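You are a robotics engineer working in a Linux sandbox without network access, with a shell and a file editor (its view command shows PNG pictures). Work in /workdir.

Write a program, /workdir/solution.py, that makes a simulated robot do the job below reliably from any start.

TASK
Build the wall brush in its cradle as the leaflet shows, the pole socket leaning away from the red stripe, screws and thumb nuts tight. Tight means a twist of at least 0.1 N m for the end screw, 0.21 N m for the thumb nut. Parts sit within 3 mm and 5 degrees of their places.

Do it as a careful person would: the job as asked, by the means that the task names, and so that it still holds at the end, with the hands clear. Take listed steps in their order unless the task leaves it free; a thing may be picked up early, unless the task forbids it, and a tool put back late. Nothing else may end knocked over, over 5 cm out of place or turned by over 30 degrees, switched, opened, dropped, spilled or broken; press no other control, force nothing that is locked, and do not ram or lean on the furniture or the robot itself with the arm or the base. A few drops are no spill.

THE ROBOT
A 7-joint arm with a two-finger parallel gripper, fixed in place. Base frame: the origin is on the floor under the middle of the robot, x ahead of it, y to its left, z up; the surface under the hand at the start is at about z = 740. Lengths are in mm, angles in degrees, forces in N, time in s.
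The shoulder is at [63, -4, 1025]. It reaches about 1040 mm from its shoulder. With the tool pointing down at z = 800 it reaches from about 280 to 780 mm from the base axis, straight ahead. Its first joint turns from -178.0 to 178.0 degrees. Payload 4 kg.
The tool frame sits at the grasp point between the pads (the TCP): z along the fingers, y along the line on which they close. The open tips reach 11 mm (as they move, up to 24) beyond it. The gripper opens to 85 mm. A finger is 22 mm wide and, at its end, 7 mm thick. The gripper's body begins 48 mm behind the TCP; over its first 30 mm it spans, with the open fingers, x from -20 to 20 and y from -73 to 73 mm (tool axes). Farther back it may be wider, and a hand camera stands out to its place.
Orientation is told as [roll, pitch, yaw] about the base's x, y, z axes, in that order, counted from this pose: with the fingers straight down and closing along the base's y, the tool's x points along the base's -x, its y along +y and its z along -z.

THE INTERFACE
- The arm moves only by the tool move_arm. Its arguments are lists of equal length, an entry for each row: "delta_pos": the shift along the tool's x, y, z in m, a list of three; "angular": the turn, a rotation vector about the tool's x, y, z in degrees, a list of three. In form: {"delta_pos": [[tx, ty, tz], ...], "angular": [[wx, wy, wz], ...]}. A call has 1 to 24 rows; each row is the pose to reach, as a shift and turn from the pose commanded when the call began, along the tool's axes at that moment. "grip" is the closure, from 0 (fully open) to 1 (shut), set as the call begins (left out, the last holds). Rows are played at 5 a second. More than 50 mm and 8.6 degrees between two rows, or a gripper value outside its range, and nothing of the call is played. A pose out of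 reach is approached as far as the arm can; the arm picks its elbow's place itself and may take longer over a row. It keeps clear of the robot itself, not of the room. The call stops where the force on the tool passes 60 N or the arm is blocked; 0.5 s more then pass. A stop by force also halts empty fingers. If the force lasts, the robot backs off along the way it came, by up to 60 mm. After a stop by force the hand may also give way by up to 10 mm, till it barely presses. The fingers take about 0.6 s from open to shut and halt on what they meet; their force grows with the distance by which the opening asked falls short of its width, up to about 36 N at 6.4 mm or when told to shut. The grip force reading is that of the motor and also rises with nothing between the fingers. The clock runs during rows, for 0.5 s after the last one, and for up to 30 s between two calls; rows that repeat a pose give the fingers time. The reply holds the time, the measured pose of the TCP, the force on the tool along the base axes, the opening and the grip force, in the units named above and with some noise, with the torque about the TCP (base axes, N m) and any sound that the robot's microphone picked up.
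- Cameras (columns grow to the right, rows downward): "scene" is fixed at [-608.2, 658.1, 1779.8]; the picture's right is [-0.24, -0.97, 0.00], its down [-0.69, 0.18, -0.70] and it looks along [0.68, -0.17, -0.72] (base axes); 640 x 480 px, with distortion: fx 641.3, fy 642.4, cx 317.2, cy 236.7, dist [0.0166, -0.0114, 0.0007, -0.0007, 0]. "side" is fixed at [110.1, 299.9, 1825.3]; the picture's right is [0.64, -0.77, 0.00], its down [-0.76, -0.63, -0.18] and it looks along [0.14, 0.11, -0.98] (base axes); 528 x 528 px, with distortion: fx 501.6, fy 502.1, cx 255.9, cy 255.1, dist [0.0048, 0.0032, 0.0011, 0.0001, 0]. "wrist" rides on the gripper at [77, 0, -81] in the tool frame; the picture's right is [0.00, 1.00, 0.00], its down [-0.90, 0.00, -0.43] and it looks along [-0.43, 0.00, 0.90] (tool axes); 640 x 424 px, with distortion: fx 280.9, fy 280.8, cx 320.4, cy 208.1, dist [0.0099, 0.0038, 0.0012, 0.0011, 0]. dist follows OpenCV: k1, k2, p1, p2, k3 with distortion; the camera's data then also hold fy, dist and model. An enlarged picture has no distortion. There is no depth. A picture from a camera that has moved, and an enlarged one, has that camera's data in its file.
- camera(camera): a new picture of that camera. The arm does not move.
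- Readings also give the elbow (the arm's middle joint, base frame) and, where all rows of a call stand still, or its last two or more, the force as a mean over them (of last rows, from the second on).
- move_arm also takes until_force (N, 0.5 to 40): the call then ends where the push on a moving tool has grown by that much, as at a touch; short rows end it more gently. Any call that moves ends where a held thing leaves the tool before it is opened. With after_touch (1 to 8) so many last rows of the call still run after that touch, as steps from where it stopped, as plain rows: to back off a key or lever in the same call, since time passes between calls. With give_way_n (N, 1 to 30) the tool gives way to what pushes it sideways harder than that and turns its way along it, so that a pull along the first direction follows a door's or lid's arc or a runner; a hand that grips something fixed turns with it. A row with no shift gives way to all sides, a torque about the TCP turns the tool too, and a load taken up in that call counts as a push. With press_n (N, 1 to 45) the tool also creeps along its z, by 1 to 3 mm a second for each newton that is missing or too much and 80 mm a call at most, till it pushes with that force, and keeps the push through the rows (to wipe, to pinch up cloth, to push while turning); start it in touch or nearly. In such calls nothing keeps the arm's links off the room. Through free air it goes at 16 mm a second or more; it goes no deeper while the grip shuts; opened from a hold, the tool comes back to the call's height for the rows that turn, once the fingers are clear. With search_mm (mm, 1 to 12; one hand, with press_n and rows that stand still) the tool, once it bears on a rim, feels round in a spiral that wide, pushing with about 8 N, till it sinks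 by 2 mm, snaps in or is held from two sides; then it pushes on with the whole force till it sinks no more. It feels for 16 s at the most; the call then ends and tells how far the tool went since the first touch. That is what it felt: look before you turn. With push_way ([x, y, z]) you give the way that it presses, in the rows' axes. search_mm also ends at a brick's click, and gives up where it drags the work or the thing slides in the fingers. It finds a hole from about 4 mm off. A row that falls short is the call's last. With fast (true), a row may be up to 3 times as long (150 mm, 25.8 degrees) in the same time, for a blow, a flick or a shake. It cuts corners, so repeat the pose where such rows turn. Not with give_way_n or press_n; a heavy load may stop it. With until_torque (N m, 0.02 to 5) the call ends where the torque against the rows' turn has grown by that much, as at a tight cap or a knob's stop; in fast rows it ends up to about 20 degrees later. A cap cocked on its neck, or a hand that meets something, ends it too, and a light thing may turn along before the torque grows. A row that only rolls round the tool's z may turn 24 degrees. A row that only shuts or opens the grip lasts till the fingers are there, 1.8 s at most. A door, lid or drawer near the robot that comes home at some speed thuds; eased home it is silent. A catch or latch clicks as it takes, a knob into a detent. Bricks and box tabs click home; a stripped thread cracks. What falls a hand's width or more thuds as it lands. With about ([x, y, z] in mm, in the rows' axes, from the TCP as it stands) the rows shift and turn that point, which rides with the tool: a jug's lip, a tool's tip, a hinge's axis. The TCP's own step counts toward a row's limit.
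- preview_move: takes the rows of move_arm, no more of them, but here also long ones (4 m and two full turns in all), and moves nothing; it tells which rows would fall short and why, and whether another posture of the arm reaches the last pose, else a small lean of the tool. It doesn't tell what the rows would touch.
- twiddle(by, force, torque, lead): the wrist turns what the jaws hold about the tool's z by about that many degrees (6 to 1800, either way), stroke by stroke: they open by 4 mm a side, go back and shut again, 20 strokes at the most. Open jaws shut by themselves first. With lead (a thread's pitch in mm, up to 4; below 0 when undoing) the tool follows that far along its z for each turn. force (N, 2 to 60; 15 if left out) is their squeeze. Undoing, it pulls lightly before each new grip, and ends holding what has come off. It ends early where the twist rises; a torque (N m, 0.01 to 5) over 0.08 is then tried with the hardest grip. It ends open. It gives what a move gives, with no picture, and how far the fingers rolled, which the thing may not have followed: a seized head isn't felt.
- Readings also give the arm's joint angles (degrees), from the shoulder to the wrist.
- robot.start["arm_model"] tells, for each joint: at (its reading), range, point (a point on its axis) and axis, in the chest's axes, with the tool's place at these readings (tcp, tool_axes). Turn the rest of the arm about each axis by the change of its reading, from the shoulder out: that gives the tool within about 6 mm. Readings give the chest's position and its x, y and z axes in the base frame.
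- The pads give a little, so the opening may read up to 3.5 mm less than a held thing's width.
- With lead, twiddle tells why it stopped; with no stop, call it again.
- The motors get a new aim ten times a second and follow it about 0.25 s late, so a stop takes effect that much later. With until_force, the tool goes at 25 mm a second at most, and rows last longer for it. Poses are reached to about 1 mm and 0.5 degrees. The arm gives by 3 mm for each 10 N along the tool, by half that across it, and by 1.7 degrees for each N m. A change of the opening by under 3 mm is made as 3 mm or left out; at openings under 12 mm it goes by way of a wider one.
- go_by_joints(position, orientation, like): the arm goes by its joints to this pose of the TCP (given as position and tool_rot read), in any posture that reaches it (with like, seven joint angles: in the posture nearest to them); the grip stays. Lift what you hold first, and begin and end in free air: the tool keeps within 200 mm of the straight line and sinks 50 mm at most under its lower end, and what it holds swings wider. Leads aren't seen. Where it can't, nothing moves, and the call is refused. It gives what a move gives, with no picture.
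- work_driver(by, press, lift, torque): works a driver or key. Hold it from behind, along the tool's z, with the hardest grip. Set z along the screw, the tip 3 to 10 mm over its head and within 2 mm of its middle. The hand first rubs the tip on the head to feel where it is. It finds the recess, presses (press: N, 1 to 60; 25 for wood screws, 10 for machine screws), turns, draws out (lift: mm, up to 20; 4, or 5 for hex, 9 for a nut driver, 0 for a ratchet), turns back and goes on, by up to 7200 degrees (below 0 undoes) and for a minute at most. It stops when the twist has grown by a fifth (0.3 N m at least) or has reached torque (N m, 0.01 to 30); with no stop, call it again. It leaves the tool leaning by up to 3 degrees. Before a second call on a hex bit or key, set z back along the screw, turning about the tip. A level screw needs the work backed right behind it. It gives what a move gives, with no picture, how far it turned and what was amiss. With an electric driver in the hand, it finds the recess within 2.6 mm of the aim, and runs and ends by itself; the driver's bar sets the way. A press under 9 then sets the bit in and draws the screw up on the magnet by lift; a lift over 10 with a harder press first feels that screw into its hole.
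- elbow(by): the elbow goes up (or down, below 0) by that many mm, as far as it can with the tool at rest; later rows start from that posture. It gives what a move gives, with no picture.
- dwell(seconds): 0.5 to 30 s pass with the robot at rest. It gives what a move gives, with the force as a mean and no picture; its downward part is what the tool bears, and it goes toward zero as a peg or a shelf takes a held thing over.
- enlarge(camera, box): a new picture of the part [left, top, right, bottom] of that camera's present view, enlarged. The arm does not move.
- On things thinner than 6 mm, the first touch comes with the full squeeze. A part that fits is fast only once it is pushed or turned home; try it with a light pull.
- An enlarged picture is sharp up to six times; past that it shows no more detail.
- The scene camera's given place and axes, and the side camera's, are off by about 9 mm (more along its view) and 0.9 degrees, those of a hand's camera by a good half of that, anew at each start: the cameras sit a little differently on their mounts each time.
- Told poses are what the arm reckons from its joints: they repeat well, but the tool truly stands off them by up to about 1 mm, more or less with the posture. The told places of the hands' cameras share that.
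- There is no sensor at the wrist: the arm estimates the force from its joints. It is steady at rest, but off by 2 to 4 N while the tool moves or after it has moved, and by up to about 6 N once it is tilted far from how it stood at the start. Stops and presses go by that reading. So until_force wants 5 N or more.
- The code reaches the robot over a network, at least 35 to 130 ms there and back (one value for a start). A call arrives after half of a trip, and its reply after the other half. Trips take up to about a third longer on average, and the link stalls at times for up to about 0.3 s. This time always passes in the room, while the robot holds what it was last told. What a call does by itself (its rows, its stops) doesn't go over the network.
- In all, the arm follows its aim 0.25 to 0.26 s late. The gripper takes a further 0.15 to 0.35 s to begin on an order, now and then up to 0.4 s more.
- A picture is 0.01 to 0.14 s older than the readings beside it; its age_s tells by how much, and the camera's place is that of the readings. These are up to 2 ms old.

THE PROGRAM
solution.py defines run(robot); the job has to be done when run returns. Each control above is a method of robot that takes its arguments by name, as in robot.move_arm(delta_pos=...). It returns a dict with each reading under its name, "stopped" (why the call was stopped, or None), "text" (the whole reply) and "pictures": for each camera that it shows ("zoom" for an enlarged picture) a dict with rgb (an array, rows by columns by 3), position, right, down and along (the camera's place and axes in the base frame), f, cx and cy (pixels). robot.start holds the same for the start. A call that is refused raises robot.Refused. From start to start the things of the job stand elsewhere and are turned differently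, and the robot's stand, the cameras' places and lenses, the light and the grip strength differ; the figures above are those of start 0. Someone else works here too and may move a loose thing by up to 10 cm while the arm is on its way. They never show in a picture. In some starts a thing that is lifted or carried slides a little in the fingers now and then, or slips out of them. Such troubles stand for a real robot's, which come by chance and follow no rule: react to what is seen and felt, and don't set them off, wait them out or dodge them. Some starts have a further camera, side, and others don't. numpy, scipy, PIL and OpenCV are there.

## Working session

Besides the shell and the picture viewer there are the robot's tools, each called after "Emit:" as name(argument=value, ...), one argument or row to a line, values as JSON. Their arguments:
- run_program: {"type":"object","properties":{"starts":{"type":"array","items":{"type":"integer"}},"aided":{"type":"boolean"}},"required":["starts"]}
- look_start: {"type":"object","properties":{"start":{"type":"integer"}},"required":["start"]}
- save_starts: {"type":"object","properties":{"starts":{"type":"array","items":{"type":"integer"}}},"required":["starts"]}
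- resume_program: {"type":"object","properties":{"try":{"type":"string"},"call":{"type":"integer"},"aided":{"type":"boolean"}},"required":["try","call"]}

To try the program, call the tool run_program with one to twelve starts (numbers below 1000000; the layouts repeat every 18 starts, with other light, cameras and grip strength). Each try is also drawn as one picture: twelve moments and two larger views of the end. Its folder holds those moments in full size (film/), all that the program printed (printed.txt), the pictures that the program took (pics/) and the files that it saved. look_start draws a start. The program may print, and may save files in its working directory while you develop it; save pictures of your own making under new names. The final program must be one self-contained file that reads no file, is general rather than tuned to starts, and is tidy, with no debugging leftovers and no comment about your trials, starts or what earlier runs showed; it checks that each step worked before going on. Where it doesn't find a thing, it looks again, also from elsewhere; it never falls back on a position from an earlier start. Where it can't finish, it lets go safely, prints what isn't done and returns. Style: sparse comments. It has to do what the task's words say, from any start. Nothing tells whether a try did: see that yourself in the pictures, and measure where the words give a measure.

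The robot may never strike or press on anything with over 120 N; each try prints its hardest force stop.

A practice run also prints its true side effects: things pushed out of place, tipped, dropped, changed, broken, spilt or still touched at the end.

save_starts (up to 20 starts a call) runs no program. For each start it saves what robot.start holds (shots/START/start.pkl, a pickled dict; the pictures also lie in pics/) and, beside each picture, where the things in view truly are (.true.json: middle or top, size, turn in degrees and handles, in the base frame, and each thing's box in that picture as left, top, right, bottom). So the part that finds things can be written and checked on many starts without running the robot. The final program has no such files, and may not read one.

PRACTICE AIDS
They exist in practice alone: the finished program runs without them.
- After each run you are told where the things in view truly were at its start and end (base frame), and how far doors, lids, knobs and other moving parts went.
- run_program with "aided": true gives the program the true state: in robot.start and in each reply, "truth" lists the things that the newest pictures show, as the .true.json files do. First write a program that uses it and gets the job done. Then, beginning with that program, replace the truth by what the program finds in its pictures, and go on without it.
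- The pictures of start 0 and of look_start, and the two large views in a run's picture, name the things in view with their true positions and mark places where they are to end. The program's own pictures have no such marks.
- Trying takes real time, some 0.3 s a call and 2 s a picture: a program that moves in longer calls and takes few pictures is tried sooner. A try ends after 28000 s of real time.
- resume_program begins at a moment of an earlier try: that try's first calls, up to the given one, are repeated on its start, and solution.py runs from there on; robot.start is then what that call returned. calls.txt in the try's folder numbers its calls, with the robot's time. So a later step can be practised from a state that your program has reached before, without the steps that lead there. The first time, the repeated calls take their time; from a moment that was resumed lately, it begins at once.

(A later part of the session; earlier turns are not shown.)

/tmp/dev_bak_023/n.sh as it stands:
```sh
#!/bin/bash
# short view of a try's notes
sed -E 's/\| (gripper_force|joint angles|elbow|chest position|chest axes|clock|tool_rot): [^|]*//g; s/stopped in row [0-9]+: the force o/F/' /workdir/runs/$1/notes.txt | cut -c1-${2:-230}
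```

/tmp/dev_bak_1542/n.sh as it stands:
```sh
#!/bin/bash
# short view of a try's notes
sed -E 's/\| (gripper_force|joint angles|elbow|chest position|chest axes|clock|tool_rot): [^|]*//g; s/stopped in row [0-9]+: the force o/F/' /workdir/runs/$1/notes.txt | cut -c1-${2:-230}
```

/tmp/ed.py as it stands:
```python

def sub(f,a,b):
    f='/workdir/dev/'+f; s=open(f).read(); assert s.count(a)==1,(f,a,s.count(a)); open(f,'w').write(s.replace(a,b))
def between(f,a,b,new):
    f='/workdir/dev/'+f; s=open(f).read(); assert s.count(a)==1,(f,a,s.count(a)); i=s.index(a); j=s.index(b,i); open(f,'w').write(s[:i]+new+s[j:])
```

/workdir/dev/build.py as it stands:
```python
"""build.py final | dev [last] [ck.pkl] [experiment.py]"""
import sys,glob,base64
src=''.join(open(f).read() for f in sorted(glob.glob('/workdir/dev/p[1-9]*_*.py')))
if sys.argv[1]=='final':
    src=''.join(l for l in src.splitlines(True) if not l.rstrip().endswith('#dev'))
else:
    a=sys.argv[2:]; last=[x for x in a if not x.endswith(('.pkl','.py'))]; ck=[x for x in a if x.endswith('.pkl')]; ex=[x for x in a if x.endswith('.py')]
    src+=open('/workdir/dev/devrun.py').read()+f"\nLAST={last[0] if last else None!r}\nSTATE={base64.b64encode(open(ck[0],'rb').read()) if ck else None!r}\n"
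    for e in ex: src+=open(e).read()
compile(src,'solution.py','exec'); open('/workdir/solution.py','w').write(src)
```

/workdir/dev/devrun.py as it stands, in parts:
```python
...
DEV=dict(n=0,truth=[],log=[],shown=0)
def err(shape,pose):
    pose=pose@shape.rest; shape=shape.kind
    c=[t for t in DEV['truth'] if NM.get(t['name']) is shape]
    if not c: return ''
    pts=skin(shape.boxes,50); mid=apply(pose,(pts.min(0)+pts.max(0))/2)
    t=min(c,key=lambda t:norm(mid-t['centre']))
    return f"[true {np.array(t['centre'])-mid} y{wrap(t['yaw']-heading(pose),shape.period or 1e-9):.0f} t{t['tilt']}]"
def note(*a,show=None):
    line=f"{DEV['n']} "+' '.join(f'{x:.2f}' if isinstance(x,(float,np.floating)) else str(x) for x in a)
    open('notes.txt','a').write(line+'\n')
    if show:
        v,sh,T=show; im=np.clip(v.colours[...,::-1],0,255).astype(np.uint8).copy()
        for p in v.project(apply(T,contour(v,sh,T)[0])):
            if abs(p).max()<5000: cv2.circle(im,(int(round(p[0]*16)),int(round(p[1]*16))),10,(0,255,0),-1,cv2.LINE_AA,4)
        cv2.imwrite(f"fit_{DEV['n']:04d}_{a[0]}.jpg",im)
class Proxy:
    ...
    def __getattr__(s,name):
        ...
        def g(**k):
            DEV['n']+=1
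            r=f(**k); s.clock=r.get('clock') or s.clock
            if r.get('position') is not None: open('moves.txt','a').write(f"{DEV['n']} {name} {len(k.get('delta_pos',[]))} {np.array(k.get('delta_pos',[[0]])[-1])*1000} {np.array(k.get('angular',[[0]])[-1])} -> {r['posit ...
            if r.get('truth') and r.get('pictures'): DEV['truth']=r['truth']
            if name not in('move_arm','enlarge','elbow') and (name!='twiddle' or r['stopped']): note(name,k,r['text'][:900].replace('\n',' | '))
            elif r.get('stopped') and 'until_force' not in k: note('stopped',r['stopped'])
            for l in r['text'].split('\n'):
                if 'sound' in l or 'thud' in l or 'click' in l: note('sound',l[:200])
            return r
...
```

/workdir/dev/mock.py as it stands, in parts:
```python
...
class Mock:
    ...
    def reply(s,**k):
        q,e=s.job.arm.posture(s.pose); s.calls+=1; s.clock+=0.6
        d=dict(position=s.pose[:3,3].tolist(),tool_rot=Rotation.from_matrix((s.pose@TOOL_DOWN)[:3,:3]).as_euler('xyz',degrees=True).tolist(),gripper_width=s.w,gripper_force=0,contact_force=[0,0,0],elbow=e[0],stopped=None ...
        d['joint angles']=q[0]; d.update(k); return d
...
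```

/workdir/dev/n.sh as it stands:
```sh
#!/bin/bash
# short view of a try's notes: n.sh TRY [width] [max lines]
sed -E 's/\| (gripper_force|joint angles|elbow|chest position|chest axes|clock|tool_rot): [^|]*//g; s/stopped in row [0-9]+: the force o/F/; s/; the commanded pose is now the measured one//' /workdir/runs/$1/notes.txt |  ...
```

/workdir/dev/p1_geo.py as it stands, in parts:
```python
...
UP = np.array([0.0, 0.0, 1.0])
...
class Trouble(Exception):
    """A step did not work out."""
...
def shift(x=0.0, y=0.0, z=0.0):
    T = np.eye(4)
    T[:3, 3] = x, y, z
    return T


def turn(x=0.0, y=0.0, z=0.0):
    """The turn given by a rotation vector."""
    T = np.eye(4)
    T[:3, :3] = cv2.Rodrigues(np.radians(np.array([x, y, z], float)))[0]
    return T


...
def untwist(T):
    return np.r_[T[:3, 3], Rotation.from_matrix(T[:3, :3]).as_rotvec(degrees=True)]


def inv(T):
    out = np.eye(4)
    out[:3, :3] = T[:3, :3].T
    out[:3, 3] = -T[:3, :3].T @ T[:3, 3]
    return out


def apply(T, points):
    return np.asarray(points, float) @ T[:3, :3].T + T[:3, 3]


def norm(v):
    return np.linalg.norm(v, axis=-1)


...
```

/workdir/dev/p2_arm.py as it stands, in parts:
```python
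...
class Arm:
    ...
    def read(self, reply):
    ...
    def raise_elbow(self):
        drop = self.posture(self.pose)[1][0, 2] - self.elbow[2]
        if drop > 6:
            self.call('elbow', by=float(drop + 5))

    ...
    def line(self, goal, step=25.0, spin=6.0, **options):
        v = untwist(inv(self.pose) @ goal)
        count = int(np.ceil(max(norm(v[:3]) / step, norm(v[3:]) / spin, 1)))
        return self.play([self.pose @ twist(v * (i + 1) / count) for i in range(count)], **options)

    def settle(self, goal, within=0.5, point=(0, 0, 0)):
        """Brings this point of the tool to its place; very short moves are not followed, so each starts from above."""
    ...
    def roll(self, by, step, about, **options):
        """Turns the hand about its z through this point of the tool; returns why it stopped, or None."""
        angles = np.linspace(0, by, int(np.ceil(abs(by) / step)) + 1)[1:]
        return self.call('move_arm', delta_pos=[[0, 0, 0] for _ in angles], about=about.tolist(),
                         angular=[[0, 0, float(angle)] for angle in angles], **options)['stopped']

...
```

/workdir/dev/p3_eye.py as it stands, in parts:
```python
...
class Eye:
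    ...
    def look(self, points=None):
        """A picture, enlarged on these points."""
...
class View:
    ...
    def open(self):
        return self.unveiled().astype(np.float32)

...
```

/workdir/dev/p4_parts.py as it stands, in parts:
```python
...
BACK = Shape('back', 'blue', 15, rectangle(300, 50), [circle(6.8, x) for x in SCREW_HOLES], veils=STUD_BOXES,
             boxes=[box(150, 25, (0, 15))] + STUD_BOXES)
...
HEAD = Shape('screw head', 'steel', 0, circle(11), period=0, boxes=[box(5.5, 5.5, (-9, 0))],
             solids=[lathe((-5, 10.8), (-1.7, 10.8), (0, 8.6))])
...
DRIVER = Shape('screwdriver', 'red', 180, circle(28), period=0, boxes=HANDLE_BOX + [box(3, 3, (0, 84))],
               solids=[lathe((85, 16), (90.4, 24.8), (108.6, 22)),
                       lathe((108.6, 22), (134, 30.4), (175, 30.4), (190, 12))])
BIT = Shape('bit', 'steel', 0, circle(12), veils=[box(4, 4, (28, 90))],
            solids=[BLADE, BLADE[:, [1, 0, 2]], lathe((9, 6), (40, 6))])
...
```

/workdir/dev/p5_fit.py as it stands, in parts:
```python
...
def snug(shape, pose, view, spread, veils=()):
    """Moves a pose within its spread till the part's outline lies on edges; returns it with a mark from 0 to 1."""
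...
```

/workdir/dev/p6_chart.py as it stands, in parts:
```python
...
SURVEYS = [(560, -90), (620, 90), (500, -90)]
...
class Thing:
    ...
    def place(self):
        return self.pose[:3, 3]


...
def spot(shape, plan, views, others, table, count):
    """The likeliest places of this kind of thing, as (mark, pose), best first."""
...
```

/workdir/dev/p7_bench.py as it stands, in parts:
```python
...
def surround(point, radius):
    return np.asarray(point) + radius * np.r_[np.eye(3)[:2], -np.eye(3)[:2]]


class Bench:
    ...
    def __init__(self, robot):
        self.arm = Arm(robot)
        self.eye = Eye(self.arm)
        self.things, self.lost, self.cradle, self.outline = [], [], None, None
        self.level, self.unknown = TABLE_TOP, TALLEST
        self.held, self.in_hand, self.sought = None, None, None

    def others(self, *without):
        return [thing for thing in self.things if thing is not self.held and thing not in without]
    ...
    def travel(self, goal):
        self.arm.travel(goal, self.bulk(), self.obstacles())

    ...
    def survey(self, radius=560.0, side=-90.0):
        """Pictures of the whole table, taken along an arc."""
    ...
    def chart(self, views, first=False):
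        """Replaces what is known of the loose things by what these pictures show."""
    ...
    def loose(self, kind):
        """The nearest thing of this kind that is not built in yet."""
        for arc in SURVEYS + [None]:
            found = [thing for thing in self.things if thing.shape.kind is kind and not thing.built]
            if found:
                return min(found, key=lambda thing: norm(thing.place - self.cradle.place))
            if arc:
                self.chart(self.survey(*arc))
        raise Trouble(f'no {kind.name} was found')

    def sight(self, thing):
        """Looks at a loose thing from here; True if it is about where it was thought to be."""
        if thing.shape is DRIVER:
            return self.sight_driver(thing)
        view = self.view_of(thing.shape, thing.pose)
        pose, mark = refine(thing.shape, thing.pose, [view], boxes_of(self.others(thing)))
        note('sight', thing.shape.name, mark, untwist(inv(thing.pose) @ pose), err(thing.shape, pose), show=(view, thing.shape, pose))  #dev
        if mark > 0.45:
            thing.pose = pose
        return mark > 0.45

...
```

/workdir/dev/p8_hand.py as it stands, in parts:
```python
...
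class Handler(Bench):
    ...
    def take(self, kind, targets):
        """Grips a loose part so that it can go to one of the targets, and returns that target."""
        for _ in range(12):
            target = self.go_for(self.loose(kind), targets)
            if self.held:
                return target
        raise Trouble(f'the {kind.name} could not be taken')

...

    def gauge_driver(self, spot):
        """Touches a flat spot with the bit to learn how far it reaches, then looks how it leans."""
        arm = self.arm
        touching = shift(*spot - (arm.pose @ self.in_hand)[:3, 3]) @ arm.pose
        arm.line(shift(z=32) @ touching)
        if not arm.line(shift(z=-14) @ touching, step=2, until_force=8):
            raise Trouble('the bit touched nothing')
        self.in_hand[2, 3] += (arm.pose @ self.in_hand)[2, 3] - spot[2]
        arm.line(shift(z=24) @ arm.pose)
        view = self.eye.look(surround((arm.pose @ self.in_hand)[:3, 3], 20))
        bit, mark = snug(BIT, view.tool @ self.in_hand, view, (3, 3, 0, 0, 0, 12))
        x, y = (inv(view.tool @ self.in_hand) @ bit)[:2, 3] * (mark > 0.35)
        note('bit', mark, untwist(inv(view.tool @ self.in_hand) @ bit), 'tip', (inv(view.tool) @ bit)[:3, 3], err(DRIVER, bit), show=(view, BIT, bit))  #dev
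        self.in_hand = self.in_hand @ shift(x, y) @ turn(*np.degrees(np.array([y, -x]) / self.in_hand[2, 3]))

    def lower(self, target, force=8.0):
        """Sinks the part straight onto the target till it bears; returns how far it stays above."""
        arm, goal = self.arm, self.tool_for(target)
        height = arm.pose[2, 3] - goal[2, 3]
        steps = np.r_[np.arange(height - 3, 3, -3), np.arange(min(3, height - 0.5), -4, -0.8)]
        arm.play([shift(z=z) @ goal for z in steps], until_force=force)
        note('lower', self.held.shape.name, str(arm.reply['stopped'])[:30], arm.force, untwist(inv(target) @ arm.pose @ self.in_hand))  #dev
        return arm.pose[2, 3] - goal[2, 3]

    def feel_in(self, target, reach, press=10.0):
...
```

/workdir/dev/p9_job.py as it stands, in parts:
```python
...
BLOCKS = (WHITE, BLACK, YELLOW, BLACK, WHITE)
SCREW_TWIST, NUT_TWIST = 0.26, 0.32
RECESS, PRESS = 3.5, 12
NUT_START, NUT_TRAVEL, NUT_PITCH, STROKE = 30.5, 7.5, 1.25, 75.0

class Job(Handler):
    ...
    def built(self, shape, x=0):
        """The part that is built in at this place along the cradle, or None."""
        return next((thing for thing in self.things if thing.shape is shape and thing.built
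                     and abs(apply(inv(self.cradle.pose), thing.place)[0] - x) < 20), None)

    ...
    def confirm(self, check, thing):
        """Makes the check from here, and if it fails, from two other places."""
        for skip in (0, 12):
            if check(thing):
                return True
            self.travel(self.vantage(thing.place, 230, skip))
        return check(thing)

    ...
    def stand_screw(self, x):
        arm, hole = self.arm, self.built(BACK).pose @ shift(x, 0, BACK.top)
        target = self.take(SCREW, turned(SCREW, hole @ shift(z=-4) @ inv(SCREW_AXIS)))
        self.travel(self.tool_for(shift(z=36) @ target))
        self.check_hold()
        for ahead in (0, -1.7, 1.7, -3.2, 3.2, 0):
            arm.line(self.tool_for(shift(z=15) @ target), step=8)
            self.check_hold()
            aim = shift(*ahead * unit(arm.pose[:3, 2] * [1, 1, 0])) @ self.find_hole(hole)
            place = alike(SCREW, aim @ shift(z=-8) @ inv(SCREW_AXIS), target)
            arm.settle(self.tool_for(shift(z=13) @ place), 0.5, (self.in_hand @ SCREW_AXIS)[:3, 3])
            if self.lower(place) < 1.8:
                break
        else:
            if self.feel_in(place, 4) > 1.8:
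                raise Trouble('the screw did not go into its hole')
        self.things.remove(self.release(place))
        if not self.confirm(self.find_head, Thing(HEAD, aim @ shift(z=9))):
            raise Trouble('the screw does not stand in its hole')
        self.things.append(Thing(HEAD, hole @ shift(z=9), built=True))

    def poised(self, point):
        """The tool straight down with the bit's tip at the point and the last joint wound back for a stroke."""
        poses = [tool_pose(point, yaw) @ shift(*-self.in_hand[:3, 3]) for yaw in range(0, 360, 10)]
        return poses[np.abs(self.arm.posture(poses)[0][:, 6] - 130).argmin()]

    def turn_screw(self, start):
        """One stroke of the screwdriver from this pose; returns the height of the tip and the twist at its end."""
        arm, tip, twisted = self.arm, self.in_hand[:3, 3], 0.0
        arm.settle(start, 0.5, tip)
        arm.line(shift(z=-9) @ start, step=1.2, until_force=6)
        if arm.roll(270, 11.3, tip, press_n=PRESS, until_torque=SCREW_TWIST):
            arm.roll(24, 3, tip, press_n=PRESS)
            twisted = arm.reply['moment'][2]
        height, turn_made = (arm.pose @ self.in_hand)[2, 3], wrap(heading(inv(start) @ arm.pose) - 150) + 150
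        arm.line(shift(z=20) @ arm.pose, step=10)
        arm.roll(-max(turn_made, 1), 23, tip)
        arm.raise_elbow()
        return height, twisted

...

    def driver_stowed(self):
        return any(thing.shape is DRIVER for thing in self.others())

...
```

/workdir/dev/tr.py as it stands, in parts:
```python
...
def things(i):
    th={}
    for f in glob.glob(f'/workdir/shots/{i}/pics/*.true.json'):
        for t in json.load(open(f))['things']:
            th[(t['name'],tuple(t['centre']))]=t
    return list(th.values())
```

```bash
cd /workdir; python3 - <<'EOF'
exec(open('/tmp/ed.py').read())
between('p8_hand.py','    def gauge_driver(self, spot):','    def lower(','''    def gauge_driver(self, spot):
        """Touches a flat spot with the bit to learn how far it reaches."""
        arm = self.arm
        touching = shift(*spot - (arm.pose @ self.in_hand)[:3, 3]) @ arm.pose
        arm.line(shift(z=32) @ touching)
        if not arm.line(shift(z=-14) @ touching, step=1.5, until_force=7):
            raise Trouble('the bit touched nothing')
        self.in_hand[2, 3] += (arm.pose @ self.in_hand)[2, 3] - spot[2]
        arm.line(shift(z=24) @ arm.pose)
        self.sight_bit()

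    def sight_bit(self):
        """Measures how the screwdriver leans in the fingers."""
        for reach in (2.5, 14):
            view = self.eye.look(surround((self.arm.pose @ self.in_hand)[:3, 3], 18 + reach))
            upright = shift(*(view.tool @ self.in_hand)[:3, 3]) @ view.tool @ shift(*-self.in_hand[:3, 3]) @ self.in_hand
            bit, mark = snug(BIT, view.tool @ self.in_hand, view, (reach, reach, 0, 0, 0, 12))
            note('bit', mark, untwist(inv(view.tool @ self.in_hand) @ bit), 'tip', (inv(view.tool) @ bit)[:3, 3], err(DRIVER, bit), show=(view, BIT, bit))  #dev
            if mark > 0.42:
                x, y = (inv(view.tool @ self.in_hand) @ bit)[:2, 3]
                self.in_hand = self.in_hand @ shift(x, y) @ turn(*np.degrees(np.array([y, -x]) / self.in_hand[2, 3]))
                return

''')
s=open('/workdir/dev/p8_hand.py').read()
s=''.join(l for l in s.splitlines(True) if 'upright = shift' not in l); open('/workdir/dev/p8_hand.py','w').write(s)
sub('p9_job.py',"SCREW_TWIST, NUT_TWIST = 0.26, 0.32\nRECESS, PRESS = 3.5, 12\n","SCREW_TWIST, NUT_TWIST = 0.24, 0.32\nHEAD_LOOSE, HEAD_TIGHT, SCREW_PITCH, RECESS = 9.0, 3.9, 1.0, 3.4\n")
sub('p9_job.py',"Thing(HEAD, aim @ shift(z=9))","Thing(HEAD, aim @ shift(z=HEAD_LOOSE))")
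sub('p9_job.py',"Thing(HEAD, hole @ shift(z=9), built=True)","Thing(HEAD, hole @ shift(z=HEAD_LOOSE), built=True)")
between('p9_job.py','    def turn_screw(self, start):','    def driver_stowed(self):','''    def turn_screw(self, head):
        """One stroke, in steps that get short near the end; tells if the bit kept its recess and the twist rose."""
        arm, tip, start = self.arm, self.in_hand[:3, 3], self.poised(head.place + 3 * UP)
        home = self.built(BACK).place[2] + BACK.top + HEAD_TIGHT
        arm.settle(start, 0.5, tip)
        arm.line(shift(z=-8) @ start, step=1, until_force=5)
        turned, firm, seated = 0.0, 0, False
        while firm == 1 or (firm == 0 and turned < (270 if seated else 90)):
            step = 12.0 if firm else 90.0 if head.place[2] > home + 1.6 else 22.5
            arm.roll(step, 8, tip, press_n=7)
            turned += step
            seated = abs((arm.pose @ self.in_hand)[2, 3] + RECESS - head.place[2]) < 1.6
            note('step', step, (arm.pose @ self.in_hand)[:3, 3] - head.place, head.place[2] - home, arm.force, arm.reply['moment'][2])  #dev
            head.pose[2, 3] = max(head.place[2] - seated * SCREW_PITCH * step / 360, home)
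            firm = firm + 1 if seated and arm.reply['moment'][2] > SCREW_TWIST else 0
        arm.line(shift(z=24) @ arm.pose, step=8)
        arm.roll(-turned, 23, tip)
        arm.raise_elbow()
        return seated, firm > 1

    def drive_screw(self, x):
        back, head = self.built(BACK), self.built(HEAD, x)
        if not self.held:
            self.take(DRIVER, turned(DRIVER, shift(z=20) @ head.pose))
        self.travel(self.poised(head.place + 32 * UP))
        seated = False
        for _ in range(14):
            if not seated:
                self.gauge_driver(apply(back.pose, [x - 23 * np.sign(x), 0, BACK.top]))
                self.arm.line(self.poised(head.place + 16 * UP))
                if not self.confirm(self.find_head, head):
                    self.things.remove(head)
                    raise Trouble('the screw is not in its hole')
            self.travel(self.poised(head.place + 16 * UP))
            self.sight_bit()
            if norm(self.in_hand[:2, 3]) > 6:
                raise Trouble('the screwdriver sits askew in the fingers')
            seated, tight = self.turn_screw(head)
            if tight:
                return self.tight.add(x)
        raise Trouble('the screw did not come tight')

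''')
# bounded recovery
sub('p7_bench.py',"self.held, self.in_hand, self.sought = None, None, None\n","self.held, self.in_hand, self.sought = None, None, None\n        self.arcs = itertools.islice(itertools.cycle(SURVEYS), 7)\n")
between('p7_bench.py',"        for arc in SURVEYS + [None]:","    def sight(self","""        while not (found := [thing for thing in self.things if thing.shape.kind is kind and not thing.built]):
            arc = next(self.arcs, None)
            if not arc:
                raise Trouble(f'no {kind.name} was found')
            self.chart(self.survey(*arc))
        return min(found, key=lambda thing: norm(thing.place - self.cradle.place))

""")
sub('devrun.py',"    open('notes.txt','a').write(line+'\\n')\n","    open('notes.txt','a').write(line+'\\n')\n    if a[0]=='TROUBLE':\n        DEV['troubles']=DEV.get('troubles',0)+1\n        if DEV['troubles']>=globals().get('MAXT',5): raise Halt\n")
sub('devrun.py',"            DEV['n']+=1\n","            DEV['n']+=1; DEV['made']=DEV.get('made',0)+1\n            if DEV['made']>globals().get('MAXC',1150): raise Halt\n")
EOF
python3 --version; ls runs/028_start54/ck* | head -3; echo "MAXT=1; MAXC=330" > dev/lim.py; python3 dev/build.py dev "putting the screwdriver back" runs/028_start54/ck_0285_11.pkl dev/lim.py
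```

```text
Python 3.13.15
runs/028_start54/ck_0241_10.pkl
runs/028_start54/ck_0259_11.pkl
runs/028_start54/ck_0285_12.pkl
Traceback (most recent call last):
  File "/workdir/dev/build.py", line 8, in <module>
    src+=open('/workdir/dev/devrun.py').read()+f"\nLAST={last[0] if last else None!r}\nSTATE={base64.b64encode(open(ck[0],'rb').read()) if ck else None!r}\n"
                                                                                                               ~~~~^^^^^^^^^^^^
FileNotFoundError: [Errno 2] No such file or directory: 'runs/028_start54/ck_0285_11.pkl'
```

Emit:
resume_program(
  try="028_start54",
  call=285,
  aided=true,
)

```text
start 54: the program ran to its end; ended at 614 s after 89 calls; force stops 0; side effects: none; picture: runs/029_start54/film.png
truly, at the start (base frame, mm): brush frame middle [269.0, 416.0, 756.0], turned -97.0 degrees; vinyl bristle block middle [109.0, 766.0, 764.0], turned -71.0 degrees; concrete bristle block middle [152.0, 620.0, 764.0], turned 30.0 degrees; grout bristle block middle [74.0, 546.0, 764.0], turned -140.0 degrees; concrete bristle block middle [70.0, 640.0, 764.0], turned -22.0 degrees; vinyl bristle block middle [269.0, 762.0, 764.0], turned -131.0 degrees; brush back middle [448.0, 543.0, 758.0], turned -29.0 degrees; pole socket middle [657.0, 241.0, 788.0], turned 66.0 degrees; end screw middle [378.0, 308.0, 744.0], turned 86.0 degrees; thumb nut middle [424.0, 222.0, 749.0], turned -158.0 degrees; end screw middle [504.0, 199.0, 744.0], turned -138.0 degrees; thumb nut middle [402.0, 162.0, 749.0], turned 50.0 degrees
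truly, at the end (base frame, mm): brush frame middle [330.0, 470.0, 786.0], turned -45.0 degrees; brush back middle [330.0, 470.0, 810.0], turned -45.0 degrees; pole socket middle [657.0, 241.0, 788.0], turned 66.0 degrees; end screw middle [234.0, 566.0, 803.0], turned -170.0 degrees; thumb nut middle [424.0, 222.0, 749.0], turned -158.0 degrees; end screw middle [426.0, 374.0, 803.0], turned 140.0 degrees; thumb nut middle [402.0, 162.0, 749.0], turned 50.0 degrees; cross screwdriver middle [559.0, 123.0, 841.0], turned 65.0 degrees; tool block middle [557.0, 123.0, 775.0], turned 51.0 degrees; screw block middle [481.0, 269.0, 749.0], turned -45.0 degrees
the screw at -136 mm: the screw cannot be reached
the screw at -136 mm: the screw cannot be reached
the screw at -136 mm: the screw cannot be reached
the screw at -136 mm: the screw cannot be reached
the screw at -136 mm: the screw cannot be reached
the screw at -136 mm: the screw cannot be reached
Not done: the screw at -136 mm
```

```bash
cd /workdir; dev/n.sh 029_start54 110 150 | sed 's/ 0\.  *//g'
```

```text
217 plan screw (22, 16, array([ 14. ,  -0. ,  26.6,  18.8,  -0. , 179. ]))
221 sight screw -0.00 [-27. -21.  0.  -0. -24.] [true [67.1 40.1 57.7] y-103 t0]
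223 recognise []
226 recognise [(0.28, 0, array([325., 173.]))]
226 plan screw None
230 sight screw -0.00 [-32.8 -21.3  -0.   -0.    2.5] [true [-67.1 213.2  57.6] y99 t0]
233 recognise []
236 recognise [(0.35, 0, array([344., 151.])), (0.24, 0, array([366., 130.]))]
236 plan screw (19, 16, array([ 15. ,  -0. ,  27.1,  31.3,  -0. , 177.3]))
241 sight screw -0.00 [-32.  -21.3  0.   -27.3] [true [ 44.3 227.8  57.7] y28 t0]
243 recognise []
246 recognise [(0.28, 0, array([265., 224.])), (0.28, 0, array([243., 249.])), (0.26, 0, array([220., 267.]))]
246 plan screw (16, 16, array([ 15. ,  -0. ,  27.1,  31.3,  -0. , 177.3]))
251 sight screw -0.00 [-24.5 -26.5  0.   176.4] [true [126.1 141.2  57.7] y177 t0]
253 recognise [(0.23, 0, array([409., 321.]))]
257 recognise []
273 chart tool block [0.79, 0.38, 0.3, 0.28] 
273 chart fallen screwdriver [0.56, 0.4, 0.25, 0.2] 
273 chart socket [0.88, 0.47, 0.38, 0.29] [true [-0.8 -0.1  0.3] y0 t0]
273 chart frame rest [0.78, 0.38, 0.36, 0.3] 
273 chart screw block [0.92, 0.54, 0.54, 0.2] 
273 chart thumb nut [0.83, 0.81, 0.23, 0.15, 0.14] [true [-1.2  0.5  0.5] y0 t0] [true [-1.   0.1  0.5] y0 t0]
273 chart screw [0.27, 0.23, 0.22, 0.21, 0.19] [true [-128.   370.2   57.6] y9 t0] [true [-435.   229.2   57.6
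273 plan screw None
278 sight screw -0.00 [-29.2 -21.2  -0.   -23.5] [true [-163.2  378.2   57.6] y32 t0]
280 recognise [(0.27, 0, array([661., -52.]))]
282 recognise [(0.27, 0, array([661., -51.])), (0.24, 0, array([462.,  31.]))]
282 plan screw (25, 16, array([ 15.2,  -0. ,  27.2,  37.4,  -0. , 176.1]))
286 sight screw 0.24 [ -2.    1.1  0.   -16.8] [true [-436.   231.3   57.6] y14 t0]
288 recognise [(0.32, 0, array([966., 252.])), (0.26, 0, array([865., 151.]))]
288 plan screw None
288 TROUBLE the screw at -136 mm the screw cannot be reached 
291 recognise [(0.33, 0, array([962., 259.])), (0.29, 0, array([1049.,  347.]))]
291 == done recovery 596.70 25
291 plan screw None
291 TROUBLE the screw at -136 mm the screw cannot be reached 
294 recognise [(0.32, 0, array([967., 250.])), (0.3, 0, array([1067.,  354.])), (0.18, 0, array([1089.,  308.]
294 == done recovery 600.80 26
294 plan screw None
294 TROUBLE the screw at -136 mm the screw cannot be reached 
297 recognise [(0.32, 0, array([967., 250.])), (0.3, 0, array([1054.,  360.]))]
297 == done recovery 604.10 26
297 plan screw None
297 TROUBLE the screw at -136 mm the screw cannot be reached 
300 recognise [(0.32, 0, array([963., 258.])), (0.29, 0, array([1067.,  349.]))]
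300 == done recovery 607.40 26
300 plan screw None
300 TROUBLE the screw at -136 mm the screw cannot be reached 
303 recognise [(0.32, 0, array([966., 253.])), (0.29, 0, array([1048.,  351.]))]
303 == done recovery 610.70 27
303 plan screw None
303 TROUBLE the screw at -136 mm the screw cannot be reached 
306 recognise [(0.32, 0, array([967., 253.])), (0.3, 0, array([1061.,  360.])), (0.19, 0, array([1091.,  310.]
306 == done recovery 614.00 27
306 END ['the screw at -136 mm', 'the screw at 136 mm']
```

```bash
cd /workdir; ls; ls dev; wc -l dev/p*.py
```

```text
dev
pics
runs
shots
solution.py
start0
base0.py
build.py
cal0.py
cal1.npy
devrun.py
e1.py
e2.py
e3.py
e4.py
e5.py
e6.py
e7.py
e8.py
ev1.py
ev2.py
ex1.py
ex2.py
ex3.py
ex4.py
lay.py
lim.py
load.py
mock.py
mont.py
n.sh
off.py
p1_geo.py
p2_arm.py
p3_eye.py
p4_parts.py
p5_fit.py
p6_chart.py
p7_bench.py
p8_hand.py
p9_job.py
tr.py
tri.py
  199 dev/p1_geo.py
  218 dev/p2_arm.py
  102 dev/p3_eye.py
  136 dev/p4_parts.py
  229 dev/p5_fit.py
  121 dev/p6_chart.py
  207 dev/p7_bench.py
  351 dev/p8_hand.py
  308 dev/p9_job.py
 1871 total
```

```bash
cd /workdir; cat dev/build.py; cat dev/lim.py; cat dev/n.sh; ls runs | tail -20
```

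```text
"""build.py final | dev [last] [ck.pkl] [experiment.py]"""
import sys,glob,base64
src=''.join(open(f).read() for f in sorted(glob.glob('/workdir/dev/p[1-9]*_*.py')))
if sys.argv[1]=='final':
    src=''.join(l for l in src.splitlines(True) if not l.rstrip().endswith('#dev'))
else:
    a=sys.argv[2:]; last=[x for x in a if not x.endswith(('.pkl','.py'))]; ck=[x for x in a if x.endswith('.pkl')]; ex=[x for x in a if x.endswith('.py')]
    src+=open('/workdir/dev/devrun.py').read()+f"\nLAST={last[0] if last else None!r}\nSTATE={base64.b64encode(open(ck[0],'rb').read()) if ck else None!r}\n"
    for e in ex: src+=open(e).read()
compile(src,'solution.py','exec'); open('/workdir/solution.py','w').write(src)
MAXT=1; MAXC=330
#!/bin/bash
# short view of a try's notes: n.sh TRY [width] [max lines]
sed -E 's/\| (gripper_force|joint angles|elbow|chest position|chest axes|clock|tool_rot): [^|]*//g; s/stopped in row [0-9]+: the force o/F/; s/; the commanded pose is now the measured one//' /workdir/runs/$1/notes.txt | cut -c1-${2:-170} | head -${3:-400}
021_start19
022_start19
023_start37
023_start38
023_start39
023_start41
023_start42
023_start45
023_start48
023_start49
023_start51
023_start52
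023_start54
023_start61
024_start39
025_start39
026_start39
027_start39
028_start54
029_start54
```

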